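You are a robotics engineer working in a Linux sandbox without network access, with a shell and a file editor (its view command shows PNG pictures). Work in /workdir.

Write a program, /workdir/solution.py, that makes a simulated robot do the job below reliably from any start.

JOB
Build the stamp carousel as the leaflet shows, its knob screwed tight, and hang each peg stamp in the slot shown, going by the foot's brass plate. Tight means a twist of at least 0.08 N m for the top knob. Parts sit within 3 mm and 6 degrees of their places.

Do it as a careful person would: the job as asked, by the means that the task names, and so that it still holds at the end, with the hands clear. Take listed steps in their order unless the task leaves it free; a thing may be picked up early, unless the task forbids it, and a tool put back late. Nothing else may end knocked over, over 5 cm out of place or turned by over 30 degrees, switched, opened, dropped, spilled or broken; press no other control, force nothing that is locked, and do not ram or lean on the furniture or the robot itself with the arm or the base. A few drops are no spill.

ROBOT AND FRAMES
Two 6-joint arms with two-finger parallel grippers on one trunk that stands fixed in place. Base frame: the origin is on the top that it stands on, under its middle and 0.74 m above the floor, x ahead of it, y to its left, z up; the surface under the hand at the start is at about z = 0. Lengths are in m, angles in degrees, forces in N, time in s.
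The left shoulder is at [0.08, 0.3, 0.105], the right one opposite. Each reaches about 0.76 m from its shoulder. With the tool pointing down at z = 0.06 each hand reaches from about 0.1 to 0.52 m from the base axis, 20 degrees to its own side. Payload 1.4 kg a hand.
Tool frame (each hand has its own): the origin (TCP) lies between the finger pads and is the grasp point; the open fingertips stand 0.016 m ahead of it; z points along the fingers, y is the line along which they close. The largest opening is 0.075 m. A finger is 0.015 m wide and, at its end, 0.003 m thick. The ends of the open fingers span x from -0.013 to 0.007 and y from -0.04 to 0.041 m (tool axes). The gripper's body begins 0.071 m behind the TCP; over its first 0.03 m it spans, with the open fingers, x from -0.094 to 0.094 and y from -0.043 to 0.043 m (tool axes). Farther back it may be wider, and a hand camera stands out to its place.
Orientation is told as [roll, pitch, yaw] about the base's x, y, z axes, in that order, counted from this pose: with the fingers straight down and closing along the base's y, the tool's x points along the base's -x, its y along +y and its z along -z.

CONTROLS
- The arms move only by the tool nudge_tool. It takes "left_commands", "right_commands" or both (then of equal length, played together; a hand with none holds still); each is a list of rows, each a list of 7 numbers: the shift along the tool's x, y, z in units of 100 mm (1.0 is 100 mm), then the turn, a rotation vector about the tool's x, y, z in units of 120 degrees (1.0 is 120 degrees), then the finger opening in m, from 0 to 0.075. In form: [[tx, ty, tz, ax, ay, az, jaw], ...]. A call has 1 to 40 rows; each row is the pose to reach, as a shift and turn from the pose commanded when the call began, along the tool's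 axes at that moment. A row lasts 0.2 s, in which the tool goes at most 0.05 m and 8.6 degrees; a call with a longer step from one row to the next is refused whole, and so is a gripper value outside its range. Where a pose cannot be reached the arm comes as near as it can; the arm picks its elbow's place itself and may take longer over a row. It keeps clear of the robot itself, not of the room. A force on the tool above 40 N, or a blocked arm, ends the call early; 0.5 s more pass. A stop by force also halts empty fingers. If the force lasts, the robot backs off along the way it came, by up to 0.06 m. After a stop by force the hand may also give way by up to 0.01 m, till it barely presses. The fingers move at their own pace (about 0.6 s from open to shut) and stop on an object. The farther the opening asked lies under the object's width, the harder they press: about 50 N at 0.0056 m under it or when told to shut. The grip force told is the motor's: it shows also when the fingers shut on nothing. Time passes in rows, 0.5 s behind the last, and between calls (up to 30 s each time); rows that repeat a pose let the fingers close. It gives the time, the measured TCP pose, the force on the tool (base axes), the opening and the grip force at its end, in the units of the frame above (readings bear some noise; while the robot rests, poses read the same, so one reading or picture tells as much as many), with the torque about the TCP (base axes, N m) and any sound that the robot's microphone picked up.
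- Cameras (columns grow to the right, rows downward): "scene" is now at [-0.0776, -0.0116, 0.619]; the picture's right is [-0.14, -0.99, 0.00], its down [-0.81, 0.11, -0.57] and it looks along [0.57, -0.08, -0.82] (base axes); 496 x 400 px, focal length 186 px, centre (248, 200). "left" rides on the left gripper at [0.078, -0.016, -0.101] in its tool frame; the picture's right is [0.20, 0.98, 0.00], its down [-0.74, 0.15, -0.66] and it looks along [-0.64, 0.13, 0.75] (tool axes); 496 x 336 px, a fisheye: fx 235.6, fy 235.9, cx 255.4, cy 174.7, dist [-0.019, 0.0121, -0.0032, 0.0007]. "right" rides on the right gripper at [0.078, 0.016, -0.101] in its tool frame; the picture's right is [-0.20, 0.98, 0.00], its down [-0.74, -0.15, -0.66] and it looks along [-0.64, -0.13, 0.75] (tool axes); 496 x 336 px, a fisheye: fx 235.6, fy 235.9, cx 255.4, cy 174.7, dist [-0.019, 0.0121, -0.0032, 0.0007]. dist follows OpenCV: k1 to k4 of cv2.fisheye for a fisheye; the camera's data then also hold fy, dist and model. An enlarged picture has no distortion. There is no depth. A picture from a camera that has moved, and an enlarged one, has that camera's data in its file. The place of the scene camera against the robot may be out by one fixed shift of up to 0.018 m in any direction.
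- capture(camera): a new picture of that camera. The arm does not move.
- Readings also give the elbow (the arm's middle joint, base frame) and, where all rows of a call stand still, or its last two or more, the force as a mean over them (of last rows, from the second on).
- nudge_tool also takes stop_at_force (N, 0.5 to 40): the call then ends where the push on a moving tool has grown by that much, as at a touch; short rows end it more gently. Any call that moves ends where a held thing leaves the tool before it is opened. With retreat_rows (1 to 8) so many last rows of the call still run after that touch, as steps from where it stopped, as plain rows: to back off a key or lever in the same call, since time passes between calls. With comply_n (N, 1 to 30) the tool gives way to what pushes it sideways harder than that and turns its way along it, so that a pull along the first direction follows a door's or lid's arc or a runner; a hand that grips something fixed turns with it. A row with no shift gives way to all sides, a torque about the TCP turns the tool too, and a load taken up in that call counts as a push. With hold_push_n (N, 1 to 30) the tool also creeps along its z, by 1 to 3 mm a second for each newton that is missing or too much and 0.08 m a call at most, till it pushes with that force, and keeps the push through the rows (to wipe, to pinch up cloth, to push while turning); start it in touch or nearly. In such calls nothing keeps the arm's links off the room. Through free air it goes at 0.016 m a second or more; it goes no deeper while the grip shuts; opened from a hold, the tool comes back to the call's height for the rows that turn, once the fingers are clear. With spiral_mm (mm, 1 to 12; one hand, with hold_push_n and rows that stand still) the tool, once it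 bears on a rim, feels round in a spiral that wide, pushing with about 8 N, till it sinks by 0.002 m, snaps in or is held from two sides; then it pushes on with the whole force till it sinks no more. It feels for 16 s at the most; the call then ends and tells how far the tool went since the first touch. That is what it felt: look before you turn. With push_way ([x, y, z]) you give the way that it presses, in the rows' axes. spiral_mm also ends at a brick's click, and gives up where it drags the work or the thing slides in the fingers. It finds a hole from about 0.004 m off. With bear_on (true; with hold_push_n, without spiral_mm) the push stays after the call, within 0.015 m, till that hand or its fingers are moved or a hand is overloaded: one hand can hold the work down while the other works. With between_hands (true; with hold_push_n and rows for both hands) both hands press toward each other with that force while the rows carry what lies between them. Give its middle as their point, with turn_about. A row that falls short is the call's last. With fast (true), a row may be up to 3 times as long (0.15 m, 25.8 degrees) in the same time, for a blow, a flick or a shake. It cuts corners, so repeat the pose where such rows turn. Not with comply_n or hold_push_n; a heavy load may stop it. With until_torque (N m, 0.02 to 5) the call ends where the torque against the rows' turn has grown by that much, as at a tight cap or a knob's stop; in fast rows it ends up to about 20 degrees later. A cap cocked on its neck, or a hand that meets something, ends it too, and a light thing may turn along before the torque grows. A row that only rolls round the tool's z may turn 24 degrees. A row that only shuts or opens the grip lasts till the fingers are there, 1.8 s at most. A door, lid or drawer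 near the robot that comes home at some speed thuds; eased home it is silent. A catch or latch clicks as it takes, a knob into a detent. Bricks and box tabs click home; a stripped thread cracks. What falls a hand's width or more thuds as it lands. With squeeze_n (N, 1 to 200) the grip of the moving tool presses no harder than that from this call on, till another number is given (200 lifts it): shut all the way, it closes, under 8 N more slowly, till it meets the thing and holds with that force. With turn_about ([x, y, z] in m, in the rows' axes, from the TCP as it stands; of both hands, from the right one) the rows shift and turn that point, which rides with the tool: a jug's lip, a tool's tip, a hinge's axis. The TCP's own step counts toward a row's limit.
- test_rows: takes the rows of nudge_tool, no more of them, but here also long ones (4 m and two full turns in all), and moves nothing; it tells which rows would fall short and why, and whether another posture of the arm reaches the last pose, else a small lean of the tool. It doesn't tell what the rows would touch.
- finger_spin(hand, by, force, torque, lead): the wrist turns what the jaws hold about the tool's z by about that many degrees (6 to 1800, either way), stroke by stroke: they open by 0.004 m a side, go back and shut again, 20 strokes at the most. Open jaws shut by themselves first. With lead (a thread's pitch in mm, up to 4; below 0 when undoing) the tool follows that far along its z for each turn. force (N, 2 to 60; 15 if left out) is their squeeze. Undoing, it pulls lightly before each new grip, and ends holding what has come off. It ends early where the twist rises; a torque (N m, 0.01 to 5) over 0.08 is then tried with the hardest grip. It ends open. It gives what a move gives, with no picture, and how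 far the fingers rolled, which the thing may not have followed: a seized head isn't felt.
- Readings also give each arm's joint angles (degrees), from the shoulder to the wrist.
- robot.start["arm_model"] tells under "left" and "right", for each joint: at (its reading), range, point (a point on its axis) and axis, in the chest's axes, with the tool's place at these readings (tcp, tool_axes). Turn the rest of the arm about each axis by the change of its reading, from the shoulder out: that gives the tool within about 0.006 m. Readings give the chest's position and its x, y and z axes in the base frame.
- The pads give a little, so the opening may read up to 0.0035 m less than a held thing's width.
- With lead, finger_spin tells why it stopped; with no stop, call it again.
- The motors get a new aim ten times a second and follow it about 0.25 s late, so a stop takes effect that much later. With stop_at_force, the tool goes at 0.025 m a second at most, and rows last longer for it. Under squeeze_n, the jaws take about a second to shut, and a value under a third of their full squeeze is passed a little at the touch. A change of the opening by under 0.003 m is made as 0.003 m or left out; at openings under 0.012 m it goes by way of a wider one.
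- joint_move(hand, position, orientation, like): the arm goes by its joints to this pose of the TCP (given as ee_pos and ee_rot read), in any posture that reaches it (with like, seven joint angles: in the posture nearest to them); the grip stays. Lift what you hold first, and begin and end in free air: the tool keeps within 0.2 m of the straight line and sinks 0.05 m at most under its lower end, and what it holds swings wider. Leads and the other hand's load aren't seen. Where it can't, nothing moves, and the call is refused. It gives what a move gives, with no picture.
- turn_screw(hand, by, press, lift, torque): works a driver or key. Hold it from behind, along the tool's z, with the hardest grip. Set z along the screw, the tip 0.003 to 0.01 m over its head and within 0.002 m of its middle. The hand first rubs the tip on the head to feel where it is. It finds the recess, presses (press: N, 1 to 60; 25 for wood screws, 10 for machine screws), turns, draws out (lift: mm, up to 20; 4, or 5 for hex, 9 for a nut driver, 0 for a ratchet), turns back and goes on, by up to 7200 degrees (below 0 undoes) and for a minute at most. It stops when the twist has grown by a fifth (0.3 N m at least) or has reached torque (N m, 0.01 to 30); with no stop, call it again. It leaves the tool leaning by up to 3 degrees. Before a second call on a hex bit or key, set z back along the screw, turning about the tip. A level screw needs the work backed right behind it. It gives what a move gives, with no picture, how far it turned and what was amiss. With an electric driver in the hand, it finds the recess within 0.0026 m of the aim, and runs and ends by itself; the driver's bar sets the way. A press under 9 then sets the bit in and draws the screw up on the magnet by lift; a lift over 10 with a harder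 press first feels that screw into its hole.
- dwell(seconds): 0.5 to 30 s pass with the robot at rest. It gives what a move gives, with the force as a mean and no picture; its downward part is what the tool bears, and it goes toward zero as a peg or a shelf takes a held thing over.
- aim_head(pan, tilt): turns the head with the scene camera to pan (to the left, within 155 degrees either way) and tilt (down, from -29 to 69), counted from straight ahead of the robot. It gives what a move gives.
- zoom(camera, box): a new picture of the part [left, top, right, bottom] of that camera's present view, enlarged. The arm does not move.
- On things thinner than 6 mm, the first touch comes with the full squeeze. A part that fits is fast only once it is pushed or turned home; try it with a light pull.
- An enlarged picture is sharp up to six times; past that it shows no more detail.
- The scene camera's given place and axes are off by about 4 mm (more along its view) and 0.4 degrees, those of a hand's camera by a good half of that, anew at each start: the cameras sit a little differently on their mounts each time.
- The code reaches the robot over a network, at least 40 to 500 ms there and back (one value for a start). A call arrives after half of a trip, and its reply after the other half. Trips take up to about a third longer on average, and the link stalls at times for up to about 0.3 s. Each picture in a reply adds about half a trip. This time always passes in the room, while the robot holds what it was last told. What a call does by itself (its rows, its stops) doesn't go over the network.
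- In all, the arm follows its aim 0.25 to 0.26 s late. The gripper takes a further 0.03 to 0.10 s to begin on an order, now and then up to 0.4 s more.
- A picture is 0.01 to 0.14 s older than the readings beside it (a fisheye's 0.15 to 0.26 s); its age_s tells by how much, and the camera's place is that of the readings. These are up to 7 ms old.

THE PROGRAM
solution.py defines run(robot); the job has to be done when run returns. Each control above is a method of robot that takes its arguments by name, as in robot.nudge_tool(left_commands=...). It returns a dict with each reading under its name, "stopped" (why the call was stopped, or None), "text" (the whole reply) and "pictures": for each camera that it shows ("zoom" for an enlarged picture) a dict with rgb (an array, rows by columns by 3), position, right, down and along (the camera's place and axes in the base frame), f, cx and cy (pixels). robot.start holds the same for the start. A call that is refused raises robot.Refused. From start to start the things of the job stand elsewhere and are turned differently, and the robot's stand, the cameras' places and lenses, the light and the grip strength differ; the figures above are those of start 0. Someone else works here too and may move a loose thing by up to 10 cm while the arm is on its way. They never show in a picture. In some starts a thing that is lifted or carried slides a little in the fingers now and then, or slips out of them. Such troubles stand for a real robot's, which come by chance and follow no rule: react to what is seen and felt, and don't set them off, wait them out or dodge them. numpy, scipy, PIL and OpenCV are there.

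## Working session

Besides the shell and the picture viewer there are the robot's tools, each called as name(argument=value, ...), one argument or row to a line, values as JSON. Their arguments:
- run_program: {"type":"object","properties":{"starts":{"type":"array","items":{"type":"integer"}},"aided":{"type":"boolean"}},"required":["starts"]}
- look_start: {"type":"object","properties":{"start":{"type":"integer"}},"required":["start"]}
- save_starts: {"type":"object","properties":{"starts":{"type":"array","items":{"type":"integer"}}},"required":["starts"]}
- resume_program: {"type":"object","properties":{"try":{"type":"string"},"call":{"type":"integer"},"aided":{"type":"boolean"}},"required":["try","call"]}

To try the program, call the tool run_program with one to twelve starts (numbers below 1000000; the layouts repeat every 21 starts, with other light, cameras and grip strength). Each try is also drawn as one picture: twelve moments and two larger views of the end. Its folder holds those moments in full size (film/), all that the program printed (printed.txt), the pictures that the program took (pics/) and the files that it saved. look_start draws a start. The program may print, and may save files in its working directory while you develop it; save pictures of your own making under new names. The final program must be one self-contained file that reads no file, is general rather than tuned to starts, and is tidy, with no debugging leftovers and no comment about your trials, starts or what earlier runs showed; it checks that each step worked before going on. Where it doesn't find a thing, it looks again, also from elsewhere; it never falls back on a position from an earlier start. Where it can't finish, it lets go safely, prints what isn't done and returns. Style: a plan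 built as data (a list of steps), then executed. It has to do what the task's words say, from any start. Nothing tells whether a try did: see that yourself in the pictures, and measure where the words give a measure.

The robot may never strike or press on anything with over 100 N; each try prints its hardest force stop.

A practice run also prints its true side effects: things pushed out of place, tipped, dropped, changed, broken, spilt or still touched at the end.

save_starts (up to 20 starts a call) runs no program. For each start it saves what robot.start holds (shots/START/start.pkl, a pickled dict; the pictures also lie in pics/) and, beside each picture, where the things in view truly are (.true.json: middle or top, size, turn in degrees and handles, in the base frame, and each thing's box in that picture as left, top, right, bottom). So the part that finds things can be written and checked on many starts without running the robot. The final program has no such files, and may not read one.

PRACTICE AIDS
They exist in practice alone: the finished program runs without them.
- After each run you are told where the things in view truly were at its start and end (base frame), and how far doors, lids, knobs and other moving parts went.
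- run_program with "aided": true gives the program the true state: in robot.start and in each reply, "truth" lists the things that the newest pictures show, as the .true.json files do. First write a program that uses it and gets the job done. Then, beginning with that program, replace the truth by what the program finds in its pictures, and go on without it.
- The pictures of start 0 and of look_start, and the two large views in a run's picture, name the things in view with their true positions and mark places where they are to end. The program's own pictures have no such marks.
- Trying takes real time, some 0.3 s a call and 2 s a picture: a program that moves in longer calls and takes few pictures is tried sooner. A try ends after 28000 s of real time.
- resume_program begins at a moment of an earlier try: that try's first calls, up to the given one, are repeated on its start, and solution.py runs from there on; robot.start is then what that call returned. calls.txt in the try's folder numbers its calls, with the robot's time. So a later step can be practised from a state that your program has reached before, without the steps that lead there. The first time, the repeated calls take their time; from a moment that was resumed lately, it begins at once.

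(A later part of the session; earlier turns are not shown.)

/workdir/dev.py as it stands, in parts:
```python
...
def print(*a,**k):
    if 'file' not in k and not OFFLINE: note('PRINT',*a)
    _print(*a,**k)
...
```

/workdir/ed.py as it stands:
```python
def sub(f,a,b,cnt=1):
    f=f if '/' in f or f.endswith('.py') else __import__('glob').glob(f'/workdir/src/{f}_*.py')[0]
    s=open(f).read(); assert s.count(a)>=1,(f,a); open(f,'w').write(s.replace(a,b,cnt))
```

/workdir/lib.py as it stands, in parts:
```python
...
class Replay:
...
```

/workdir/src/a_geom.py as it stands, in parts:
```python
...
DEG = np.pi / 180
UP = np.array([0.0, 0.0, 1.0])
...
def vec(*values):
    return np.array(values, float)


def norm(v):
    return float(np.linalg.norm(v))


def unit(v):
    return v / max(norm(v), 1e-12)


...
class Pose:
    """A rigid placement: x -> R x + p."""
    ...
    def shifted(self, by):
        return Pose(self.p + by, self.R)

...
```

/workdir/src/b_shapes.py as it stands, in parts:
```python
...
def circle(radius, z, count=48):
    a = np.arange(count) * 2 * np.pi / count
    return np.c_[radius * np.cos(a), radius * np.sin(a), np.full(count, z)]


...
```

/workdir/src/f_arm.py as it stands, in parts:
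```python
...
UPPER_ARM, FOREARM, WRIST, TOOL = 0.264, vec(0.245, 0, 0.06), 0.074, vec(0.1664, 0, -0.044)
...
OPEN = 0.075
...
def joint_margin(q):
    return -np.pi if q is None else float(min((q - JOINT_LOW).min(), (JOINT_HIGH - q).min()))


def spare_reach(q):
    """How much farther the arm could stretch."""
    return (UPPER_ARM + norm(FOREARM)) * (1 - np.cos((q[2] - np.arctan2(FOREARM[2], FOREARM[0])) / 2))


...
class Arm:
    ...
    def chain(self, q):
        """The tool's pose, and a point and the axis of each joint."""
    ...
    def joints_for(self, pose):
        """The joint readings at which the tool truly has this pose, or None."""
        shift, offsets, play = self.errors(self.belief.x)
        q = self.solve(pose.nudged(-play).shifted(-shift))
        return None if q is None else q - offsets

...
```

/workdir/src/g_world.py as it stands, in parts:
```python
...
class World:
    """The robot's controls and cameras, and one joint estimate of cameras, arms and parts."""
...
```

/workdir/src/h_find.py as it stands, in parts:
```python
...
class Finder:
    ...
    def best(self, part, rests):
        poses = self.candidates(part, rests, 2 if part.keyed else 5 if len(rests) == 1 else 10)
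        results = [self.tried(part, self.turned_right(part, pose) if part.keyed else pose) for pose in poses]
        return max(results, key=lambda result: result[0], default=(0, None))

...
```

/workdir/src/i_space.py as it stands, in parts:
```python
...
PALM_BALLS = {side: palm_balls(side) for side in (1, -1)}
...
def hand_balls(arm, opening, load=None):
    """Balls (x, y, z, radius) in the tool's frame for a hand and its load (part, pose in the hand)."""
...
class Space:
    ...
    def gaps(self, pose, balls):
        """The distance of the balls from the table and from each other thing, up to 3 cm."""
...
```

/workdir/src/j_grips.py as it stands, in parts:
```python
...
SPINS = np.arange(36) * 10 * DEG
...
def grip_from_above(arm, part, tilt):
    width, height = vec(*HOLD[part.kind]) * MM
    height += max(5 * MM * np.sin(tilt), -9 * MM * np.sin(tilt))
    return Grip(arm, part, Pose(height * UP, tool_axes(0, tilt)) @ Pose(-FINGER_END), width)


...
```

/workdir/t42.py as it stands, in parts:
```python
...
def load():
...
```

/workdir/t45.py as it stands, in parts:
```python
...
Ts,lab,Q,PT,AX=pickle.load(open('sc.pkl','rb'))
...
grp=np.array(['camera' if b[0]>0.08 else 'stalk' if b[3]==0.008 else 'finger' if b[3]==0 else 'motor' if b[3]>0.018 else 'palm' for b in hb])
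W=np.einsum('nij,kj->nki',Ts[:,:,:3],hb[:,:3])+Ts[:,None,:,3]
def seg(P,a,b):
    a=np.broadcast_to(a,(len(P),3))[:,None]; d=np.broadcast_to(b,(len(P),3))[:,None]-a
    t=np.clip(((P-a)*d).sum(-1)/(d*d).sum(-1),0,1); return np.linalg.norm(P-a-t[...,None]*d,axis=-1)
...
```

```bash
cd /workdir && cat > t49.py <<'EOF'
from t45 import *
hb=hand_balls(L,OPEN); W=np.einsum('nij,kj->nki',Ts[:,:,:3],hb[:,:3])+Ts[:,None,:,3]
cam=hb[:,0]>0.02; rad=hb[:,3]-0.004*cam
up=(seg(W,PT[:,1],PT[:,2])-rad).min(1)*1e3
far=(up>95)
im=np.full((1000,1500,3),255,'u1')
def put(k,X,idx):
    for i in idx:
        cv2.circle(im,(int((k%3)*500+250+X[i,0]*900),int((k//3)*500+(250 if k<3 else 450)-X[i,1]*900)),2,[(200,200,200),(0,0,255),(255,0,0)][lab[i]],-1)
    cv2.drawMarker(im,((k%3)*500+250,(k//3)*500+(250 if k<3 else 450)),(0,160,0))
idx=[i for i in np.argsort(lab) if far[i]]
d=np.linalg.norm(W[:,:,:2]-[-0.03,0],axis=-1)-rad; near=W[np.arange(len(W)),d.argmin(1)]
put(0,near[:,[1,0]],idx); put(3,near[:,[0,2]],[i for i in idx if abs(near[i,1])<0.08])
idx2=[i for i in idx if d[i].min()>0.09]
put(1,Ts[:,[1,0],3]*0.8,idx2); put(2,PT[:,2][:,[1,0]],idx2); put(4,Ts[:,[1,2],3]*0.8,idx2); put(5,PT[:,2][:,[1,2]],idx2)
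cv2.imwrite('o.png',im)
for i in idx2:
    if lab[i]: print(lab[i],(Ts[i,:,3]*1e3).round(),(Q[i]/DEG).round(),(near[i]*1e3).round())
EOF
python3 t49.py | head -50
```

```text
1 [ 158. -201.   29.] [ 82.  38.  79.  34. 106.  26.] [  60. -107.   75.]
1 [ 138. -164.   23.] [ 84.  33.  86.  38. 109.  38.] [ 28. -89.  76.]
1 [ 127. -188.   12.] [ 79.  40.  77.  41.  73. -35.] [  86. -127.   64.]
1 [ 129. -149.   36.] [ 91.  41.  71.  66. 132.  88.] [  48. -145.  192.]
1 [  83. -147.   41.] [ 87.  44.  62.  79. 104. 108.] [ 39. -95.  99.]
1 [ 144. -159.    5.] [ 80.  48.  62.  60.  85. -27.] [  87. -122.   65.]
1 [ 130. -172.   44.] [82. 37. 73. 48. 92.  4.] [ 85. -56. 116.]
1 [ 155. -213.   43.] [80. 31. 92. 15. 91.  1.] [109. -80.  66.]
1 [ 208. -228.   23.] [ 79.  51.  57.  48. 117.  45.] [  79. -180.   63.]
1 [ 124. -183.   68.] [83. 42. 59. 59. 91.  2.] [ 85. -68. 145.]
1 [ 163. -226.   44.] [ 81.  37.  79.  27. 100.  13.] [  87. -109.   78.]
1 [ 207. -134.   35.] [ 80.  49.  58.  80. 128. 100.] [145. -86.  79.]
1 [ 140. -179.   42.] [ 84.  37.  76.  45. 108.  37.] [  32. -104.   99.]
1 [ 143. -205.   52.] [ 76.  32.  85.  27.  69. -27.] [  97. -140.   94.]
1 [230. 170.  35.] [ 51. -37. 157.  25. 115.  31.] [ 89. 182.  58.]
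1 [ 144. -219.   29.] [ 76.  48.  60.  51.  65. -48.] [ 118. -148.   78.]
1 [ 150. -225.   59.] [ 76.  35.  80.  28.  70. -24.] [175. -86.  84.]
1 [  78. -186.    3.] [ 83.  31.  98.  17.  68. -29.] [  43. -115.   46.]
1 [ 151. -212.   36.] [80. 30. 94. 12. 92.  2.] [102. -79.  58.]
1 [ 103. -118.   21.] [ 90.  42.  72.  67.  92. -60.] [ 20. -90.  81.]
1 [  78. -185.   70.] [ 84.  37.  69.  54.  69. -45.] [  55. -114.  121.]
1 [ 101. -156.   21.] [ 77.  44.  70.  66.  53. -88.] [  44. -105.  120.]
1 [ 112. -204.   70.] [ 82.  49.  47.  67.  76. -39.] [  75. -143.  125.]
1 [ 146. -200.   32.] [ 76.  31.  94.  17.  73. -21.] [160. -59.  57.]
1 [ 115. -129.   19.] [82. 45. 66. 64. 90.  4.] [ 77. -37. 123.]
1 [ 142. -222.   55.] [ 77.  49.  52.  59.  66. -47.] [ 114. -152.  104.]
2 [  84. -222.   99.] [ 84.  43.  53.  58.  72. -32.] [  47. -156.  148.]
2 [ 201. -279.   57.] [ 79.  51.  55.  35. 105.  17.] [ 109. -172.   82.]
2 [ 138. -226.  127.] [ 90.  54.  29.  77. 131.  62.] [  -1. -193.  144.]
2 [ 148. -248.  107.] [ 79.  37.  67.  35.  80. -11.] [ 138. -107.  132.]
2 [ 135. -214.   79.] [ 88.  46.  53.  62. 123.  58.] [   2. -173.  114.]
2 [ 141. -257.  137.] [ 87.  47.  43.  56. 117.  33.] [  31. -168.  159.]
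2 [ 114. -231.  114.] [85. 38. 60. 47. 92.  3.] [  74. -100.  156.]
2 [ 117. -185.   68.] [ 90.  41.  63.  62. 123.  66.] [ -18. -155.  109.]
2 [  87. -203.  108.] [ 85.  37.  61.  55.  80. -18.] [104. -72. 164.]
2 [ 168. -235.   64.] [ 84.  43.  65.  41. 115.  34.] [  54. -155.   95.]
2 [ 163. -156.   22.] [ 88.  48.  64.  71. 135.  94.] [  75. -163.  173.]
2 [ 137. -250.  115.] [ 79.  45.  48.  53.  74. -23.] [ 159. -113.  151.]
2 [ 146. -222.   67.] [ 84.  37.  73.  36. 106.  22.] [  55. -117.  104.]
2 [ 111. -247.  138.] [ 83.  43.  46.  55.  83. -10.] [ 108. -109.  176.]
2 [  83. -217.  158.] [88. 27. 71. 40. 91.  1.] [ 56. -78. 183.]
2 [ 170. -244.   60.] [ 82.  41.  69.  33. 108.  23.] [  73. -142.   88.]
2 [ 157. -238.   94.] [81. 51. 41. 60. 94.  8.] [  98. -119.  150.]
2 [ 139. -176.   57.] [ 89.  45.  60.  69. 129.  81.] [  64. -167.  216.]
2 [ 142. -249.  101.] [ 78.  43.  57.  46.  72. -24.] [ 166. -111.  133.]
2 [ 132. -157.   51.] [ 91.  42.  68.  68. 133.  86.] [  49. -151.  205.]
2 [ 166. -264.   97.] [79. 44. 57. 40. 87. -4.] [ 133. -128.  127.]
2 [ 169. -206.   14.] [ 76.  43.  73.  37.  81. -17.] [164. -74.  71.]
2 [ 102. -232.   79.] [ 82.  48.  49.  58.  70. -37.] [  69. -165.  129.]
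2 [ 124. -174.   41.] [ 82.  46.  58.  66.  76. -55.] [  81. -125.  106.]
```

View /workdir/o.png

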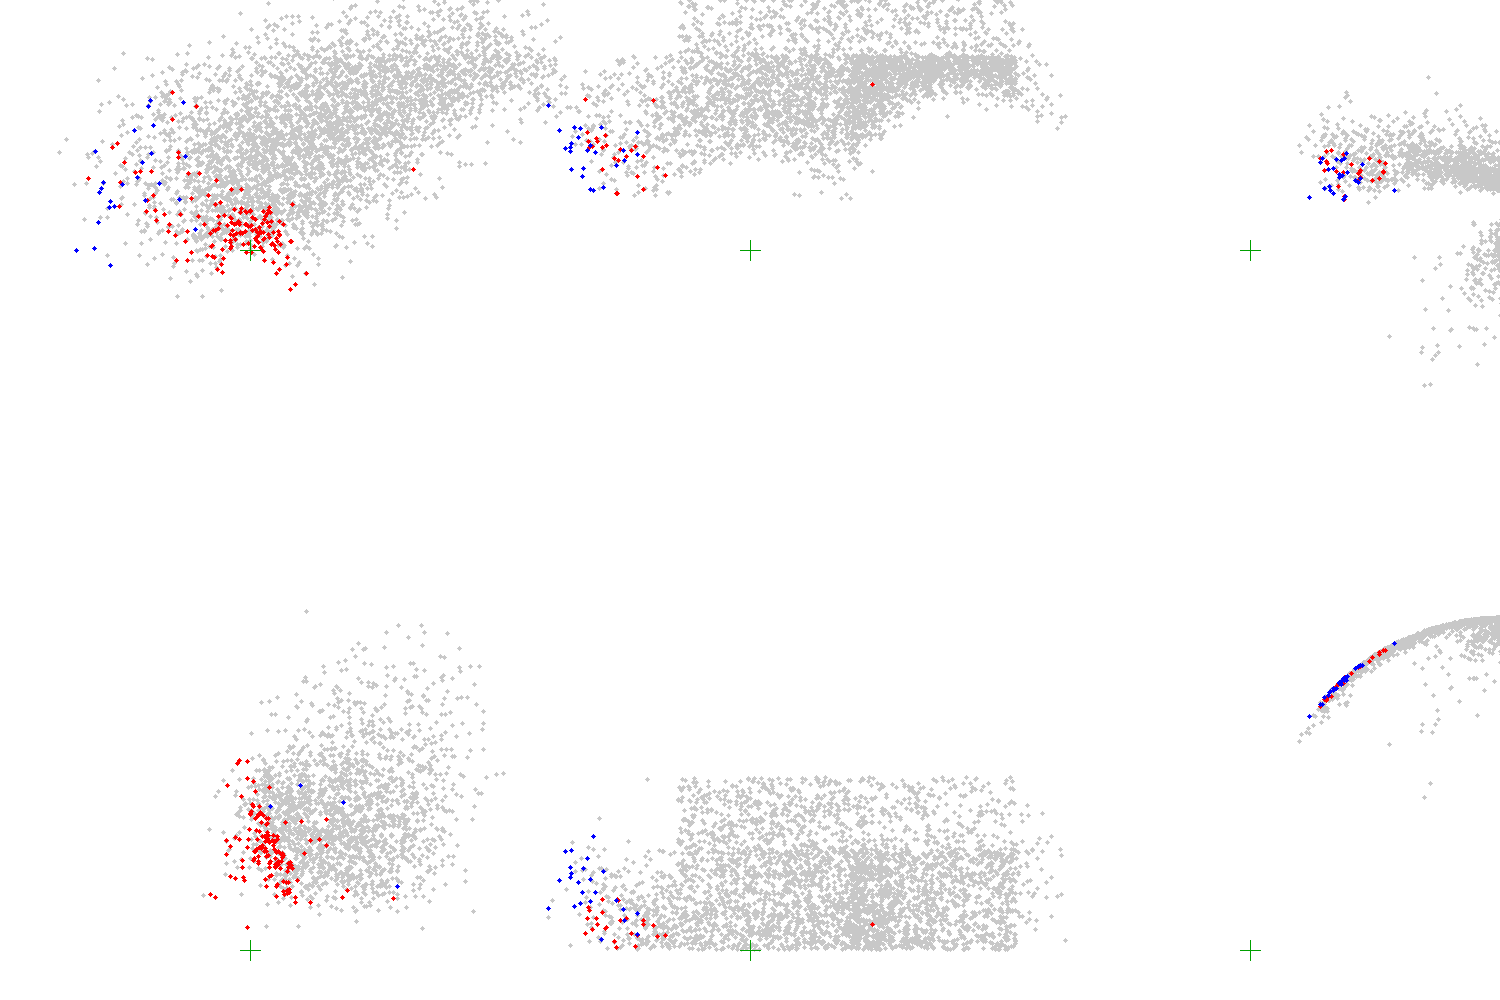

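```bash
cd /workdir && cat > t50.py <<'EOF'
from t45 import *
hb=hand_balls(L,OPEN); W=np.einsum('nij,kj->nki',Ts[:,:,:3],hb[:,:3])+Ts[:,None,:,3]
cam=hb[:,0]>0.02; rad=hb[:,3]
def boxd(c,h): 
    Wm=W.copy(); Wm[...,1]=abs(Wm[...,1]); return np.linalg.norm(np.maximum(abs(Wm-c)-h,0),axis=-1)
G={'sh':np.linalg.norm(W-PT[:,1,None],axis=-1),'up':seg(W,PT[:,1],PT[:,2]),'mast':seg(W,vec(0,0,0),vec(0,0,.7)),'osh':np.linalg.norm(W-(S*[1,-1,1]+[0.02,0,0]),axis=-1),
   'plate':boxd(vec(.06,.3,0),vec(.036,.1,.02)),'col':np.minimum(seg(W,S*[1,1,0],S*[1,1,.7]),seg(W,S*[1,-1,0],S*[1,-1,.7]))}
G={k:(v-rad).min(1)*1e3 for k,v in G.items()}
left=lab>0
for k,th in (('sh',51),('up',44),('mast',65),('plate',30),('osh',70),('col',60)):
    hit=G[k]<th; print(k,'free pct',np.percentile(G[k][lab==0],[0,0.1,0.5]).round(0),'boundary',np.percentile(G[k][left&hit],[5,50,95]).round(0) if (left&hit).any() else '',(left&hit).sum(),'free lost',(hit&(lab==0)).sum()); left&=~hit
print(left.sum())
for i in np.where(left)[0][:30]: print(lab[i],(Ts[i,:,3]*1e3).round(0),(Q[i]/DEG).round(0),{k:round(v[i]) for k,v in G.items()})
EOF
python3 t50.py
```

```text
sh free pct [39. 41. 45.] boundary [38. 45. 50.] 1159 free lost 183
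up free pct [30. 33. 38.] boundary [26. 33. 42.] 326 free lost 137
mast free pct [-12.   2.  15.] boundary [-3. 22. 51.] 138 free lost 573
plate free pct [ 2. 11. 17.] boundary [ 5. 20. 29.] 136 free lost 147
osh free pct [53. 64. 78.] boundary [44. 49. 62.] 23 free lost 20
col free pct [43. 55. 62.] boundary [55. 57. 60.] 7 free lost 28
73
1 [141. 216. 104.] [ 40. -45. 136.  72.  77. -37.] {'sh': 68, 'up': 46, 'mast': 165, 'osh': 445, 'plate': 67, 'col': 94}
1 [162. 207.  45.] [ 73. -23. 144.  64. 101. -65.] {'sh': 54, 'up': 54, 'mast': 144, 'osh': 392, 'plate': 31, 'col': 76}
1 [154. 142.  32.] [ 70. -41. 155.  36. 110.  30.] {'sh': 70, 'up': 70, 'mast': 139, 'osh': 371, 'plate': 33, 'col': 79}
1 [ 94. 165.  72.] [ 59. -29. 138.  71.  91.  75.] {'sh': 59, 'up': 59, 'mast': 104, 'osh': 402, 'plate': 35, 'col': 90}
1 [119. 170.  67.] [ 79. -15. 132.  68.  93. -34.] {'sh': 85, 'up': 70, 'mast': 98, 'osh': 357, 'plate': 32, 'col': 109}
1 [209. 227.  18.] [ 49. -22. 149.  53.  97. -90.] {'sh': 75, 'up': 75, 'mast': 195, 'osh': 425, 'plate': 36, 'col': 88}
1 [181. 300.  91.] [ 44. -52. 145.  77. 134.  76.] {'sh': 53, 'up': 50, 'mast': 196, 'osh': 482, 'plate': 70, 'col': 76}
1 [108. 176.  98.] [ 55. -47. 140.  67.  69. -43.] {'sh': 51, 'up': 46, 'mast': 139, 'osh': 424, 'plate': 63, 'col': 78}
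1 [114. 168.  73.] [ 75. -27. 136.  76. 110. 104.] {'sh': 65, 'up': 65, 'mast': 76, 'osh': 382, 'plate': 36, 'col': 96}
1 [186. 267.  20.] [ 11. -36. 152.  54.  74. -59.] {'sh': 53, 'up': 53, 'mast': 231, 'osh': 482, 'plate': 43, 'col': 63}
1 [199. 306.   8.] [  6. -42. 158.  45. 107.  39.] {'sh': 67, 'up': 67, 'mast': 221, 'osh': 498, 'plate': 33, 'col': 75}
1 [213. 379.  33.] [-45. -39. 154.  43.  61. -50.] {'sh': 61, 'up': 61, 'mast': 360, 'osh': 627, 'plate': 31, 'col': 68}
1 [141. 379.  73.] [-65. -22. 136.  73.  85.  37.] {'sh': 52, 'up': 52, 'mast': 339, 'osh': 608, 'plate': 37, 'col': 76}
1 [193. 277.  64.] [ 42. -49. 150.  65. 129.  68.] {'sh': 51, 'up': 51, 'mast': 187, 'osh': 471, 'plate': 51, 'col': 69}
1 [168. 214.  29.] [ 51. -35. 150.  57. 114.  72.] {'sh': 52, 'up': 52, 'mast': 139, 'osh': 429, 'plate': 47, 'col': 66}
1 [114. 131.  14.] [ 57. -34. 156.  37.  63. -49.] {'sh': 72, 'up': 72, 'mast': 116, 'osh': 371, 'plate': 31, 'col': 74}
1 [138. 261. 108.] [  1. -58. 139.  81.  66. -51.] {'sh': 52, 'up': 48, 'mast': 214, 'osh': 491, 'plate': 72, 'col': 76}
1 [ 86. 170.  75.] [101. -28. 138.  72.  93. -65.] {'sh': 55, 'up': 55, 'mast': 84, 'osh': 391, 'plate': 39, 'col': 86}
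1 [136. 116.  44.] [ 80. -43. 155.  32. 112.  29.] {'sh': 74, 'up': 74, 'mast': 113, 'osh': 350, 'plate': 31, 'col': 85}
1 [ 94. -92.  15.] [ 91.  42.  74.  69.  94. -40.] {'sh': 292, 'up': 197, 'mast': 66, 'osh': 98, 'plate': 33, 'col': 92}
1 [193. 268.  27.] [ -19.  -26.  150.   66.   51. -105.] {'sh': 53, 'up': 53, 'mast': 260, 'osh': 527, 'plate': 49, 'col': 63}
1 [208. 148.  27.] [ 49. -33. 154.  26.  96.   9.] {'sh': 58, 'up': 58, 'mast': 182, 'osh': 389, 'plate': 31, 'col': 69}
1 [119. 180.  73.] [ 77. -29. 137.  77. 115. 102.] {'sh': 54, 'up': 54, 'mast': 93, 'osh': 399, 'plate': 36, 'col': 85}
1 [147. 128.   5.] [ 66. -23. 151.  32. 100.  26.] {'sh': 81, 'up': 81, 'mast': 127, 'osh': 345, 'plate': 36, 'col': 92}
1 [179. 253.   9.] [ 18. -31. 152.  53. 101.  65.] {'sh': 55, 'up': 55, 'mast': 179, 'osh': 442, 'plate': 39, 'col': 60}
2 [ 132. -157.   51.] [ 91.  42.  68.  68. 133.  86.] {'sh': 370, 'up': 240, 'mast': 126, 'osh': 82, 'plate': 38, 'col': 86}
1 [141. 216.  87.] [ 25. -51. 143.  71.  64. -55.] {'sh': 51, 'up': 49, 'mast': 178, 'osh': 464, 'plate': 50, 'col': 73}
1 [193. 255.  70.] [ 22. -29. 137.  63.  85. -29.] {'sh': 59, 'up': 45, 'mast': 244, 'osh': 465, 'plate': 71, 'col': 91}
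1 [168. 294.  52.] [ 20. -24. 141.  67.  93. -31.] {'sh': 54, 'up': 45, 'mast': 252, 'osh': 487, 'plate': 39, 'col': 74}
1 [195. 285.  28.] [ 32. -29. 149.  64. 125.  98.] {'sh': 52, 'up': 52, 'mast': 196, 'osh': 441, 'plate': 51, 'col': 63}
```

```bash
cd /workdir
cat ed.py; cat t31.py; python3 - <<'EOF'
import json,glob,numpy as np
for s in range(20):
    T=json.load(open(f'/workdir/shots/{s}/pics/000_scene.true.json'))['things']
    o=[(round(1e3*np.hypot(t['centre'][0]-.06,abs(t['centre'][1])-.3)),t['name'].split()[1],np.round(t['centre'][:2],3).tolist()) for t in T]
    print(s,[x for x in sorted(o) if x[0]<150])
EOF
```

```text
def sub(f,a,b,cnt=1):
    f=f if '/' in f or f.endswith('.py') else __import__('glob').glob(f'/workdir/src/{f}_*.py')[0]
    s=open(f).read(); assert s.count(a)>=1,(f,a); open(f,'w').write(s.replace(a,b,cnt))
exec(open('lib.py').read())
# offline rehearsal on real 'ready' checkpoints and on the truth of saved starts
class Fake:
    def __init__(s,st): s.start=pickle.load(open(f'shots/{st}/start.pkl','rb'))
def rehearse(k,label):
    w=k.world; out=[]; t0=time.time()
    k.set_aside=lambda part: aside(part)
    def aside(b):
        for arm,s in k.spare_seats(b):
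            p=choose_pick(w,b,s,[arm])
            if p: out.append(f'[{b.name}@{k.from_foot(b)*1e3:.0f}->{s.home.p[:2]} {p.cost:.0f}]'); w.lay(b,s.home,0,0); return
        out.append(f'[{b.name} STUCK]'); w.forget(b)
    plan=[[j for j in s if w.parts[j.choices[0]].known] for s in make_plan()]
    k.make_room(plan); out.append('(%.0fs)'%(time.time()-t0))
    for step in plan:
        for job in k.in_order(step):
            part=k.part_for(job)
            while job.seat(w,part).blockers(): aside(job.seat(w,part).blockers()[0])
            seat=job.seat(w,part); p=choose_pick(w,part,seat,k.arms)
            out.append(f'{part.name}:NONE' if not p else f'{part.name[:4]}:{p.grip.arm.name[0]}{p.grip.tilt/DEG:.0f},c{p.cost:.0f}/{p.crowding:.0f}'+'out'*int(p.way_out.any()))
            w.put(part,seat.parent,seat.home,np.zeros(6))
    print(label,'%.0fs'%(time.time()-t0),' '.join(out),flush=True)
for a in sys.argv[1:]:
    if a.isdigit():
        st=int(a); w=World(Fake(st)); T=truth(st); k=Builder(w)
        for n,p in T.items(): w.lay(w.parts[n],p if w.parts[n].keyed else Pose(p.p),0,0)
        w.fence=fence_around([p.p[:2] for p in T.values()]+[(0.3,-0.33)])
        for arm in k.arms: assert route(Space(w),arm,arm.pose,parking(arm),hand_balls(arm,OPEN))
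    else:
        run,n=a.split(':'); w=World(Replay(run)); set_state(w,pickle.load(open(f'runs/{run}/ck{n}.pkl','rb'))); k=Builder(w)
    rehearse(k,a)
0 []
1 []
2 []
3 []
4 []
5 []
6 [(145, 'yellow', [0.199, 0.257]), (149, 'white', [0.168, -0.197])]
7 [(137, 'white', [0.171, -0.22]), (139, 'yellow', [0.156, 0.199])]
8 []
9 [(123, 'yellow', [0.183, 0.301])]
10 [(141, 'yellow', [0.173, 0.215])]
11 [(126, 'purple', [0.135, 0.199]), (149, 'yellow', [0.198, 0.245])]
12 [(104, 'yellow', [0.158, 0.264])]
13 [(105, 'yellow', [0.142, 0.234]), (141, 'white', [0.18, -0.226])]
14 [(115, 'yellow', [0.173, 0.28])]
15 [(123, 'purple', [0.136, 0.203]), (145, 'yellow', [0.188, 0.232])]
16 [(142, 'pink', [0.194, 0.252])]
17 [(96, 'yellow', [0.155, 0.285])]
18 [(129, 'yellow', [0.189, 0.291])]
19 [(84, 'yellow', [0.139, 0.272])]
```

```bash
cd /workdir && python3 - <<'EOF'
from ed import sub
sub('i','''# The robot's mast and the columns of its arms: middle, axis, radius, half height.
FIXTURES = [[0, 0, 0.35, 0, 0, 1, 0.065, 0.35], [0.06, 0.3, 0.07, 0, 0, 1, 0.048, 0.075], [0.06, -0.3, 0.07, 0, 0, 1, 0.048, 0.075]]
''','''# The robot's mast, and the columns and base plates of its arms: middle, axis, radius, half height.
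FIXTURES = [[0, 0, 0.35, 0, 0, 1, 0.065, 0.35]] + [row for y in (0.3, -0.3) for row in ([0.06, y, 0.04, 0, 0, 1, 0.055, 0.04], [0.06, y, 0.005, 0, 1, 0, 0.058, 0.124])]
''')
sub('i','''class Space:''','''def elbow_room(arm, q, balls):
    """How far a hand stays out of the zones round its own upper arm and the other shoulder, which the robot does not enter."""
    tool, joints, _ = arm.chain(q)
    points, way = tool(balls[:, :3]), unit(joints[2] - joints[1])
    along = ((points - joints[1]) @ way).clip(0, UPPER_ARM)
    own = np.linalg.norm(points - joints[1] - along[:, None] * way, axis=1) - np.interp(along, (0, 0.04), (0.048, 0.04))
    other = np.linalg.norm(points - vec(0.08, -0.3 * arm.side, 0.105), axis=1) - 0.055
    return min((np.minimum(own, other) - balls[:, 3]).min(), 0.03)


class Space:''')
EOF
cat > t51.py <<'EOF'
from lib import *
w=World(Replay('026_start0')); part=w.parts['yellow']
for name,xy in (('yellow',(.139,.272)),('yellow',(.155,.285)),('yellow',(.142,.234)),('yellow',(.158,.264)),('yellow',(.145,.3)),('yellow',(.135,.199)),('grey',(.171,-.289)),('grey',(.145,-.28)),('collar1',(.15,.28))):
    part=w.parts[name]; pose=Pose([*xy,0]); space=Space(w)
    for arm in w.arms.values():
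        res=[]
        for tilt in range(-32,60,6):
            g=grip_from_above(arm,part,tilt*DEG); B=hand_balls(arm,g.wide); best=(-99,)
            for spin in SPINS:
                tool=g.tool(pose,spin); m=[];gp=[]
                for up in (0,0.012,0.025,g.hover):
                    T=tool.shifted(up*UP); q=arm.joints_for(T)
                    if joint_margin(q)<2.5*DEG or spare_reach(q)<0.012: break
                    pal=PALM_BALLS[arm.side]
                    if (T(pal[:,:3])[:,2]-pal[:,3]).min()<0.01: break
                    gp.append(min(elbow_room(arm,q,B),space.gaps(T,B)[1:].min())*1e3)
                else: best=max(best,(round(min(gp)),round(gp[0]),round(spin/DEG)))
            if best[0]>-15: res.append(f'{tilt}:{best[0]}/{best[1]}@{best[2]}')
        print(name,xy,arm.name,' '.join(res))
EOF
python3 t51.py
```

```text
yellow (0.139, 0.272) left -32:6/14@20 -26:7/7@10 -20:5/13@20 -14:4/9@20 -8:3/3@10 -2:3/3@10 4:-2/-2@10 10:-7/-7@0 16:-13/-13@0
yellow (0.139, 0.272) right 40:-11/-11@120 46:-5/-4@120 52:-1/8@130 58:3/17@140
yellow (0.155, 0.285) left -32:18/23@30 -26:18/22@30 -20:17/21@30 -14:16/20@30 -8:13/14@30 -2:8/8@20 4:8/8@20 10:0/0@20 16:-4/-4@10 22:-10/-10@10
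yellow (0.155, 0.285) right 40:-12/-12@110 46:-1/-1@120 52:3/5@120 58:6/17@130
yellow (0.142, 0.234) left -32:26/29@0 -26:26/28@0 -20:26/27@0 -14:25/26@0 -8:22/22@0 -2:15/15@0 4:12/12@350 10:8/8@350 16:0/0@350 22:-3/-3@340 28:-11/-11@340
yellow (0.142, 0.234) right -32:18/18@320 -26:17/17@320 28:-5/-5@110 34:12/12@130 40:16/16@130 46:18/18@140 52:19/19@140 58:19/19@140
yellow (0.158, 0.264) left -32:25/29@20 -26:25/28@20 -20:25/28@20 -14:23/26@20 -8:20/20@20 -2:13/13@20 4:13/13@10 10:6/6@10 16:-1/-1@10 22:-4/-4@0 28:-12/-12@0
yellow (0.158, 0.264) right 34:-9/-9@90 40:4/4@120 46:14/14@120 52:18/27@130 58:19/30@130
yellow (0.145, 0.3) left -32:7/15@40 -26:8/8@30 -20:6/15@40 -14:5/9@40 -8:4/4@30 -2:3/5@30 4:-2/-2@30 10:-6/-6@20 16:-13/-13@20
yellow (0.145, 0.3) right 52:-11/-11@120 58:-8/0@130
yellow (0.135, 0.199) left -32:22/22@0 -26:21/21@0 -20:21/21@0 -14:20/20@0 -8:19/19@0 -2:19/19@0 4:18/18@0 10:15/15@350 16:13/13@340 22:10/10@210 28:10/10@30 34:9/9@230 40:1/2@10
yellow (0.135, 0.199) right -32:14/14@330 -26:13/13@330 -20:12/12@330 -14:12/12@330 -8:9/9@320 22:8/8@40 28:13/13@20 34:12/12@20 40:13/13@150 46:14/14@150 52:15/15@150 58:16/16@150
grey (0.171, -0.289) left 40:-1/-1@260 46:4/4@250 52:16/16@240
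grey (0.171, -0.289) right -32:30/30@330 -26:30/30@320 -20:30/30@320 -14:29/29@320 -8:25/25@330 -2:23/23@330 4:16/16@330 10:8/8@330 16:5/5@340 22:1/1@270 28:-3/-3@290 34:-10/-9@300
grey (0.145, -0.28) left 46:-7/-7@240 52:-1/7@230
grey (0.145, -0.28) right -32:13/13@340 -26:11/17@330 -20:9/16@330 -14:8/8@340 -8:8/8@340 -2:4/4@340 4:-3/-3@340 10:-5/-5@350 16:-13/-13@350
collar1 (0.15, 0.28) left -32:17/17@30 -26:16/16@30 -20:14/16@30 -14:11/16@30 -8:6/13@30 -2:3/3@20 4:1/1@20 10:-9/-9@20
collar1 (0.15, 0.28) right 46:-8/-8@130
```

```bash
cd /workdir && awk '/===== knob/{f=1} f' runs/025_start13/dev.txt | head -60 | sed 's/  */ /g; s/\[ /[/g' | cut -c1-250
```

```text
===== knob left tilt 22 spin 0 cost 0.1/0.1 at [468.3 61.9 0. ] out [0. 0. 0.]
40 move left 21 t=80.9 at=[463. 62.5 79. ] miss=[1.2 -0.6 -1.4 0.3 -0.1 0. ] w=40.9 F=[1.3, -0.2, 1.2] T=[0.02, 0.02, -0.03] 
41 see left full n=150 low= dtool=[2.3 -1.4 0.6 -0.1 -0.1 -0.1]
42 move left 7 t=83.9 at=[463. 61.9 42.4] miss=[0.7 0.1 -0.1 0.3 -0. 0.1] w=40.9 F=[-1.9, -0.8, 0.1] T=[0.02, -0.01, -0.01] 
43 see left zoom n=99 low= dtool=[0.2 0.3 0.7 -0. -0.1 -0. ]
44 move left 5 t=86.5 at=[463.8 61.1 26.7] miss=[0.1 0.7 -0.3 -0.2 0. -0.3] w=40.9 F=[-1.1, 1.3, 0.7] T=[-0.03, 0.01, 0.04] 
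45 move left 3 t=88.8 at=[463.6 61.2 26.3] miss=[0.2 0.3 0.1 -0.1 0. -0.2] w=25.0 F=[-0.1, -0.5, 0.0] T=[0.01, -0.02, 0.01] 
46 move left 6 t=90.9 at=[462.3 61.5 64.5] miss=[1.1 -0.2 1.7 -0.1 -0.2 0.2] w=25.0 F=[1.0, 0.4, -0.5] T=[0.01, -0.01, -0.01] 
47 move left 12 t=94.3 at=[344.2 242.3 87.7] miss=[0.9 -1.4 0.3 -0.1 -0.1 -0.5] w=25.0 F=[0.9, -0.5, 0.6] T=[0.03, 0.03, -0.01] 
48 see left full n=262 low= dtool=[0.5 -0.3 1.7 -0.5 -0.3 -0. ] held knob 1.00/11 off=[0.5 -0.1 0.5 -0. 0.4 0. ] onfoot=[24.9 -226.2 62.5] lean=[-0.2 -0.3]
49 see left zoom n=112 low= dtool=[0. -0. -0.1 -0. 0. -0. ] held knob 1.00/42 off=[1. -0.1 -0.1 0.4 2.5 -0.1] onfoot=[25.6 -226.3 62.7] lean=[-2.4 -0.3]
50 move left 7 t=98.0 at=[346.1 240.7 35.2] miss=[-0.9 0.3 0.7 0.2 -0.2 0.1] w=25.0 F=[0.1, -0.7, 0.4] T=[0.02, 0.02, 0.03] 
51 move left 5 t=99.9 at=[346.3 240.7 26.4] miss=[-1.1 -0.3 -2. 0.1 -0.2 0. ] w=25.0 F=[-0.3, 0.4, -0.6] T=[0.03, 0.01, 0.01] 
52 move left 3 t=101.9 at=[346.1 240.8 25.4] miss=[-0.3 0.1 -0.5 0.1 0.2 0. ] w=34.9 F=[0.5, 0.4, 1.1] T=[-0.01, 0.04, 0.01] 
53 move left 9 t=104.6 at=[346.6 240.1 76.5] miss=[-0.5 0.9 -0.1 0. 0.2 0.1] w=34.9 F=[0.0, -0.3, -1.3] T=[0.0, -0.02, 0.03] 
54 see left full n=300 low= dtool=[-0.2 -0.4 0.6 -0.4 -0.2 -0.1]
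END making room calls 15 real 35 cpu 2
CHECKPOINT 55 making room
===== collar1 left tilt 28 spin 0 cost 6.7/0.2 at [486.4 205.4 0. ] out [0. 0. 0.]
56 move left 11 t=110.0 at=[481.1 204.8 77.7] miss=[-0.4 1.1 -1.4 -0.1 0.2 0.3] w=40.9 F=[0.2, -0.6, 0.5] T=[-0.02, -0.01, 0.0] 
57 see left full n=109 low= dtool=[0.7 -0.7 1.5 -0.1 -0.1 -0.1]
58 move left 8 t=113.2 at=[480.7 204.6 34.5] miss=[-0.3 1. -0.6 -0. 0.1 -0.1] w=40.9 F=[-0.4, -0.2, 0.5] T=[0.03, 0.03, -0.02] 
59 see left zoom n=170 low= dtool=[0.5 0.9 0.4 -0.1 -0. 0. ]
60 move left 5 t=115.8 at=[481.1 206.1 18.6] miss=[-0.8 -0.9 -0.5 0.1 0.2 -0.2] w=40.9 F=[1.5, 0.4, 0.6] T=[-0.01, -0.01, 0.0] 
61 move left 4 t=117.4 at=[479.9 205.6 16.4] miss=[0.4 -0.2 -1. -0.1 0. 0. ] w=41.1 F=[-1.3, -0.1, 3.8] T=[0.06, 0.05, 0.04] 
62 move left 3 t=119.5 at=[479.9 204.8 16.5] miss=[0.2 0.7 -0.8 -0.1 0.2 -0.1] w=25.0 F=[0.0, -0.3, 4.4] T=[-0.02, 0.04, 0.01] 
63 move left 6 t=121.6 at=[479.8 204.6 53. ] miss=[-0.1 0.1 3.2 -0.1 -0.2 0. ] w=24.9 F=[1.0, 0.3, -0.7] T=[-0.02, 0.0, 0.0] 
64 move left 18 t=126.2 at=[364. 18.5 176.8] miss=[0.9 -0.2 1.2 -0.4 -0.3 -0.2] w=24.9 F=[0.2, -1.1, 0.6] T=[0.01, 0.02, 0.02] 
65 see left full n=179 low= dtool=[-0.5 -0.1 -1.9 0.5 0.1 -0.2] held collar1 1.00/19 off=[0.5 -0.1 1. -0. -0.4 0. ] onfoot=[1.8 -0.1 157.2] lean=[-0.1 0.7]
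66 see left zoom n=227 low= dtool=[-0.1 -0. 0.2 0. 0. 0. ] held collar1 0.96/64 off=[1. -0.2 0.3 0.2 0.3 0. ] onfoot=[2.6 -0.5 157.8] lean=[-0.8 1. ]
67 move left 3 t=129.1 at=[365. 18.7 168.1] miss=[0.9 -0.5 0.3 0.1 -0.1 0. ] w=24.9 F=[0.7, -1.7, 0.4] T=[-0.02, 0.01, 0.04] 
68 see left zoom n=204 low= dtool=[0. 0.6 -0.1 0.1 -0. 0.1] held collar1 0.98/63 off=[0.9 -0.1 0.3 0.2 0.1 0. ] onfoot=[0.7 -1.1 150.9] lean=[0.2 -0.1]
69 move left 3 t=131.3 at=[365.2 19.3 167.9] miss=[0.6 -1.3 0.2 0.1 0.1 -0.1] w=24.9 F=[-0.4, 0.9, -0.9] T=[0.0, 0.02, 0.0] 
70 move left 3 t=132.8 at=[367. 17.4 169.1] miss=[-1.3 0.5 -0.9 0.1 0.2 -0. ] w=24.9 F=[-1.2, 0.8, -0.6] T=[0.0, 0.01, 0.02] 
71 move left 3 t=134.3 at=[366.4 17.3 168.7] miss=[-0.6 0.7 -0.6 0.1 0.2 0.1] w=24.9 F=[0.6, -0.5, 0.3] T=[-0.01, 0.0, 0.0] 
72 move left 6 t=136.4 at=[365. 18.2 156.4] miss=[0.9 -0. -0. -0.2 -0.2 0.2] w=24.9 F=[0.0, -1.2, 0.0] T=[-0.01, 0.0, 0.04] 
73 see left zoom n=217 low= dtool=[0.2 0.8 -0.1 0.2 0. 0.1] held collar1 0.99/63 off=[0.8 -0.1 0.5 0.2 0.1 -0. ] onfoot=[0.5 -0.9 139. ] lean=[-0.2 0.3]
74 move left 3 t=138.5 at=[365.2 18.9 156.3] miss=[0.4 -0.8 0.1 -0.3 -0.2 0. ] w=24.9 F=[0.7, -1.0, 0.9] T=[0.0, 0.01, -0.03] 
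75 move left 3 t=140.0 at=[365.4 18.7 156.1] miss=[0.2 -0.7 0.3 -0.2 -0.1 0. ] w=24.9 F=[-0.5, 0.5, 0.1] T=[0.0, -0.01, 0.0] 
76 move left 3 t=141.5 at=[365.9 18.2 155.2] miss=[-0.3 -0.1 1.2 0.1 0.2 -0.1] w=24.9 F=[-0.5, -0.3, -1.0] T=[0.0, -0.03, -0.02] 
77 move left 6 t=143.6 at=[365.5 18.4 140.1] miss=[-0.5 -1. 1.3 0. 0.1 -0.1] w=24.9 F=[0.7, -1.8, 0.2] T=[0.0, 0.0, -0.02] 
78 move left 10 t=146.5 at=[366.1 17.1 82.2] miss=[0.1 1.2 -1.5 -0. 0.1 0. ] w=24.9 F=[0.4, 0.1, 0.2] T=[0.0, -0.02, -0.02] 
79 move left 3 t=148.2 at=[365.7 16.3 82.1] miss=[-0.3 0.8 -0.8 0.2 -0. 0.1] w=34.9 F=[0.6, 0.0, 0.7] T=[0.0, 0.02, -0.03] 
80 move left 14 t=152.0 at=[366.5 15.9 176.4] miss=[-0.8 0. -0.4 0.3 0.2 0.1] w=34.9 F=[-0.8, 0.7, -0.4] T=[0.01, -0.03, -0.01] 
81 see left full n=168 low= dtool=[0.6 1.1 -1. 0.4 -0. 0.2]
82 see left zoom n=208 low= dtool=[-0.1 -0.1 0.4 0. 0. 0. ]
DONE the lower collar off [-0.3 0.2 0.7] [0.1 -0.6 0. ] wheel calls 27 real 45 cpu 1
CHECKPOINT 83 the lower collar
===== sleeve1 left tilt 28 spin 330 cost 3.9/0.0 at [362.3 140.2 0. ] out [0. 0. 0.]
84 move left 14 t=159.0 at=[357.9 142.4 82.2] miss=[-0.8 -0.2 -1.2 0.1 0.1 -0.3] w=34.9 F=[0.2, 0.4, -0.4] T=[0.04, -0.02, 0.01] 
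85 see left full n=298 low= dtool=[0.1 1.4 0.5 -0.1 -0.1 -0.1]
86 move left 6 t=161.8 at=[357.6 142.6 56.8] miss=[-0.3 0.1 -0.4 0.1 -0.4 -0. ] w=34.9 F=[0.6, 0.5, 0.3] T=[0.0, 0.03, 0.01] 
87 see left zoom n=147 low= dtool=[1.1 -0.1 -0.8 -0. -0.2 0.1]
88 move left 4 t=164.1 at=[357.1 142.3 39.8] miss=[-0. 0.6 0.7 0.2 0. 0. ] w=34.9 F=[0.2, 0.1, 0.4] T=[-0.02, -0.06, -0.02] 
89 move left 3 t=166.2 at=[357.1 142.3 39.7] miss=[-0.3 -0.3 0.5 0.1 0. -0.2] w=20.1 F=[-1.2, -0.2, -0.7] T=[0.0, 0.0, 0.0] 
90 move left 6 t=168.3 at=[357.5 141.9 79.1] miss=[-0.7 0.1 0.6 -0. 0. 0.1] w=20.1 F=[-0.2, -0.2, -0.5] T=[0.0, 0.0, 0.02] 
91 move left 12 t=171.7 at=[364.3 17.8 203.1] miss=[0.9 -0. -1.3 0.1 0.3 0.1] w=20.1 F=[-1.0, 0.6, -1.9] T=[-0.05, 0.0, 0.02] 
92 see left full n=175 low= dtool=[-1. -0.8 -1. 0.3 0.1 -0.3] held sleeve1 1.00/24 off=[0. -0.3 -0.3 0.1 0.9 -0. ] onfoot=[2.5 1.4 162.8] lean=[-0.7 0.7]
93 see left zoom n=257 low= dtool=[-0.1 -0.2 0.1 0. 0. 0. ] held sleeve1 0.98/57 off=[-0.5 -0.1 -0.2 -0.2 -0.6 0.3] onfoot=[2.1 1.7 163. ] lean=[0.7 0.1]
94 move left 4 t=174.9 at=[364.4 18.6 189.4] miss=[1.6 0.1 1.2 -0.4 -0.1 0.1] w=20.1 F=[0.2, -0.5, 0.6] T=[-0.01, 0.0, -0.01] 
```

```bash
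cd /workdir && cat t39.py; ls runs/025_start13/m | tail -60 | tr '\n' ' '; cat src/c_view.py | head -120
```

```text
exec(open('lib.py').read())
ims=[]
for a in sys.argv[1:]:
    run,n=a.split(':'); w,s,names=snapshot(run,int(n)); v=w.measure(s,names)
    print(a,{k:(v.get(k),round(t.share,2),round(t.count),round(t.against)) for k,t in w.tallies.items()})
    im=verdicts(w,s,list(w.tallies),1,0.6); ims.append(cv2.copyMakeBorder(im,0,496-im.shape[0],0,496-im.shape[1],0) if im.shape[1]<=496 else cv2.resize(im,(496,496)))
while len(ims)%3 and len(ims)>3: ims.append(0*ims[0])
cv2.imwrite('o.png',np.vstack([np.hstack(ims[i:i+3]) for i in range(0,len(ims),3)]))
0547.jpg 0547.pkl 0550.jpg 0550.pkl 0552.jpg 0552.pkl 0557.jpg 0557.pkl 0558.jpg 0558.pkl 0560.jpg 0560.pkl 0563.jpg 0563.pkl 0568.jpg 0568.pkl 0570.jpg 0570.pkl 0574.jpg 0574.pkl 0576.jpg 0576.pkl 0578.jpg 0578.pkl 0582.jpg 0582.pkl 0584.jpg 0584.pkl 0586.jpg 0586.pkl 0590.jpg 0590.pkl 0592.jpg 0592.pkl 0594.jpg 0594.pkl 0598.jpg 0598.pkl 0600.jpg 0600.pkl 0602.jpg 0602.pkl 0609.jpg 0609.pkl 0611.jpg 0611.pkl 0613.jpg 0613.pkl 0617.jpg 0617.pkl 0619.jpg 0619.pkl 0621.jpg 0621.pkl 0625.jpg 0625.pkl 0627.jpg 0627.pkl 0629.jpg 0629.pkl # ---------------------------------------------------------------- pictures and outlines

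class View:
    """One picture with its lens. `stated` is the camera's pose as the robot reports it."""

    def __init__(self, picture):
        self.rgb = np.asarray(picture['rgb'])
        self.height, self.width = self.rgb.shape[:2]
        axes = np.array([picture['right'], picture['down'], picture['along']], float).T
        self.stated = Pose(picture['position'], orthonormal(axes))
        self.f = vec(picture['f'], picture.get('fy', picture['f']))
        self.dist = picture['dist'] if picture.get('model') == 'fisheye' else None
        self.centre = vec(picture['cx'], picture['cy']) - 0.5
        x, y = (np.maximum(self.centre, vec(self.width, self.height) - self.centre) + 40) / self.f if self.dist is None else (2.6, 2.6)
        self.planes = np.array([unit(vec(*plane)) for plane in ((1, 0, x), (-1, 0, x), (0, 1, y), (0, -1, y))])

    def project(self, X):
        """Pixels of points given in the camera's frame."""
        X = np.asarray(X)
        if self.dist is None:
            return X[..., :2] / np.maximum(X[..., 2:], 1e-3) * self.f + self.centre
        r = np.maximum(np.hypot(X[..., 0], X[..., 1]), 1e-9)
        t = np.minimum(np.arctan2(r, X[..., 2]), 1.6)
        k, t2 = self.dist, t * t
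        bent = t * (1 + t2 * (k[0] + t2 * (k[1] + t2 * (k[2] + t2 * k[3]))))
        return X[..., :2] * (bent / r)[..., None] * self.f + self.centre

    def polygon(self, X):
        """A polygon in the camera's frame as a contour for drawing, in eighths of a pixel."""
        if self.dist is not None:
            rays = X / np.linalg.norm(X, axis=1, keepdims=True)
            X = (rays[:, None] + np.arange(0, 1, 0.125)[:, None] * (np.roll(rays, -1, 0) - rays)[:, None]).reshape(-1, 3)
        return np.round(self.project(X) * 8).astype(np.int32)

    def shows(self, uv, border=2):
        inside = ((uv[..., 0] > border) & (uv[..., 0] < self.width - 1 - border)
                  & (uv[..., 1] > border) & (uv[..., 1] < self.height - 1 - border))
        if self.dist is not None:
            inside &= np.linalg.norm(uv - self.centre, axis=-1) < 250
        return inside


def sample(image, uv):
    """The image's values at these pixels (any leading shape)."""
    flat = uv.reshape(-1, 2).astype(np.float32)
    count = len(flat)
    flat = np.vstack([flat, np.zeros((-count % 256 or 256, 2), np.float32)]).reshape(-1, 256, 2)
    values = cv2.remap(image, flat, None, cv2.INTER_LINEAR, borderMode=cv2.BORDER_REPLICATE)
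    return values.reshape(-1, *image.shape[2:])[:count].reshape(uv.shape[:-1] + image.shape[2:])


def clipped(X, planes):
    """The part of a closed polygon that lies within these planes through the origin."""
    for plane in planes:
        depth = X @ plane
        if len(X) and depth.min() < 0:
            after = np.roll(depth, -1)
            cuts = (depth < 0) != (after < 0)
            crossing = X + (depth / np.where(cuts, depth - after, 1))[:, None] * (np.roll(X, -1, 0) - X)
            X = np.stack([X, crossing], 1)[np.c_[depth >= 0, cuts]]
    return X


class Outline:
    """A piece as the camera sees it: samples along its silhouette, the area that it covers, and its depth along rays."""

    def __init__(self, piece, in_camera, view):
        self.piece, self.pose, self.valid = piece, in_camera, False
        self.distance = norm(in_camera(piece.centre))
        if (view.planes @ in_camera(piece.centre)).min() < -piece.radius:
            return
        start, end = self.silhouette(in_camera.inverse().p)
        areas = [piece.points - share * piece.thickness * UP for share in (0, 0.5, 1)] if piece.thickness else [start]
        self.faces = [view.polygon(X) for X in (clipped(in_camera(area), view.planes) for area in areas) if len(X) > 2]
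        if not self.faces:
            return
        self.low, self.high = np.vstack(self.faces).min(0) / 8, np.vstack(self.faces).max(0) / 8
        self.spread_samples(in_camera(start), in_camera(end), view)
        if piece.kind == 'plate':
            self.free &= ~self.covers(self.uv + 2.5 * self.normal, view)
        self.valid = True

    def silhouette(self, eye):
        """Starts and ends of the edges that bound the piece, clockwise as seen from the eye."""
        piece = self.piece
        if piece.facing < 0 and eye[2] > piece.centre[2] + 20 * piece.half_height:
            return piece.points[:0], piece.points[:0]
        if piece.kind == 'hull':
            nearest = piece.centre + np.clip(eye[2] - piece.centre[2], -piece.half_height, piece.half_height) * UP
            ahead = (piece.points - eye) @ turn_onto(UP, nearest - eye)
            flat = (ahead[:, :2] / ahead[:, 2:].clip(1e-4)).astype(np.float32)
            start = piece.points[cv2.convexHull(flat, returnPoints=False)[:, 0]]
            return start, np.roll(start, -1, 0)
        start, end = piece.points.copy(), np.roll(piece.points, -1, 0)
        if piece.kind == 'rim':
            return (start[:-1], end[:-1]) if np.cross(start - eye, end - eye).sum(0) @ (piece.centre - eye) > 0 else (end[:-1], start[:-1])
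        above = eye[2] > piece.points[0, 2] - piece.thickness / 2
        if piece.kind == 'mark' and piece.facing > 0 and not above:
            return start[:0], end[:0]
        lower = (np.sum(np.cross(end - start, UP) * (eye - start), 1) > 0) == above
        start[lower, 2] -= piece.thickness
        end[lower, 2] -= piece.thickness
        return (end, start) if above else (start, end)

    def spread_samples(self, start, end, view):
        """Evenly spaced samples on the stretches of these edges that are in view, with their outward normals."""
        d0, d1 = start @ view.planes.T, end @ view.planes.T
        cut = d0 / np.where(d0 == d1, 1e-12, d0 - d1)
        first, last = np.where(d0 < 0, np.where(d1 < 0, 1, cut), 0).max(1), np.where(d1 < 0, np.where(d0 < 0, 0, cut), 1).min(1)
        way = end - start
        a, b = start + first[:, None] * way, start + last[:, None] * way
        length = np.linalg.norm(view.project(b) - view.project(a), axis=1) * (last > first)
        total = np.r_[0, np.cumsum(length)]
        count = int(np.clip(total[-1] / 4, 12, 260 if self.piece.kind == 'plate' else 110))
        at = (np.arange(count) + 0.5) * total[-1] / count
        edge = np.clip(np.searchsorted(total, at) - 1, 0, len(length) - 1)
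        share = (at - total[edge]) / np.maximum(length[edge], 1e-9)
        near, far = share * np.linalg.norm(a[edge], axis=1), (1 - share) * np.linalg.norm(b[edge], axis=1)
        self.X = a[edge] + (near / (near + far))[:, None] * (b - a)[edge]
        self.uv = view.project(self.X)
```

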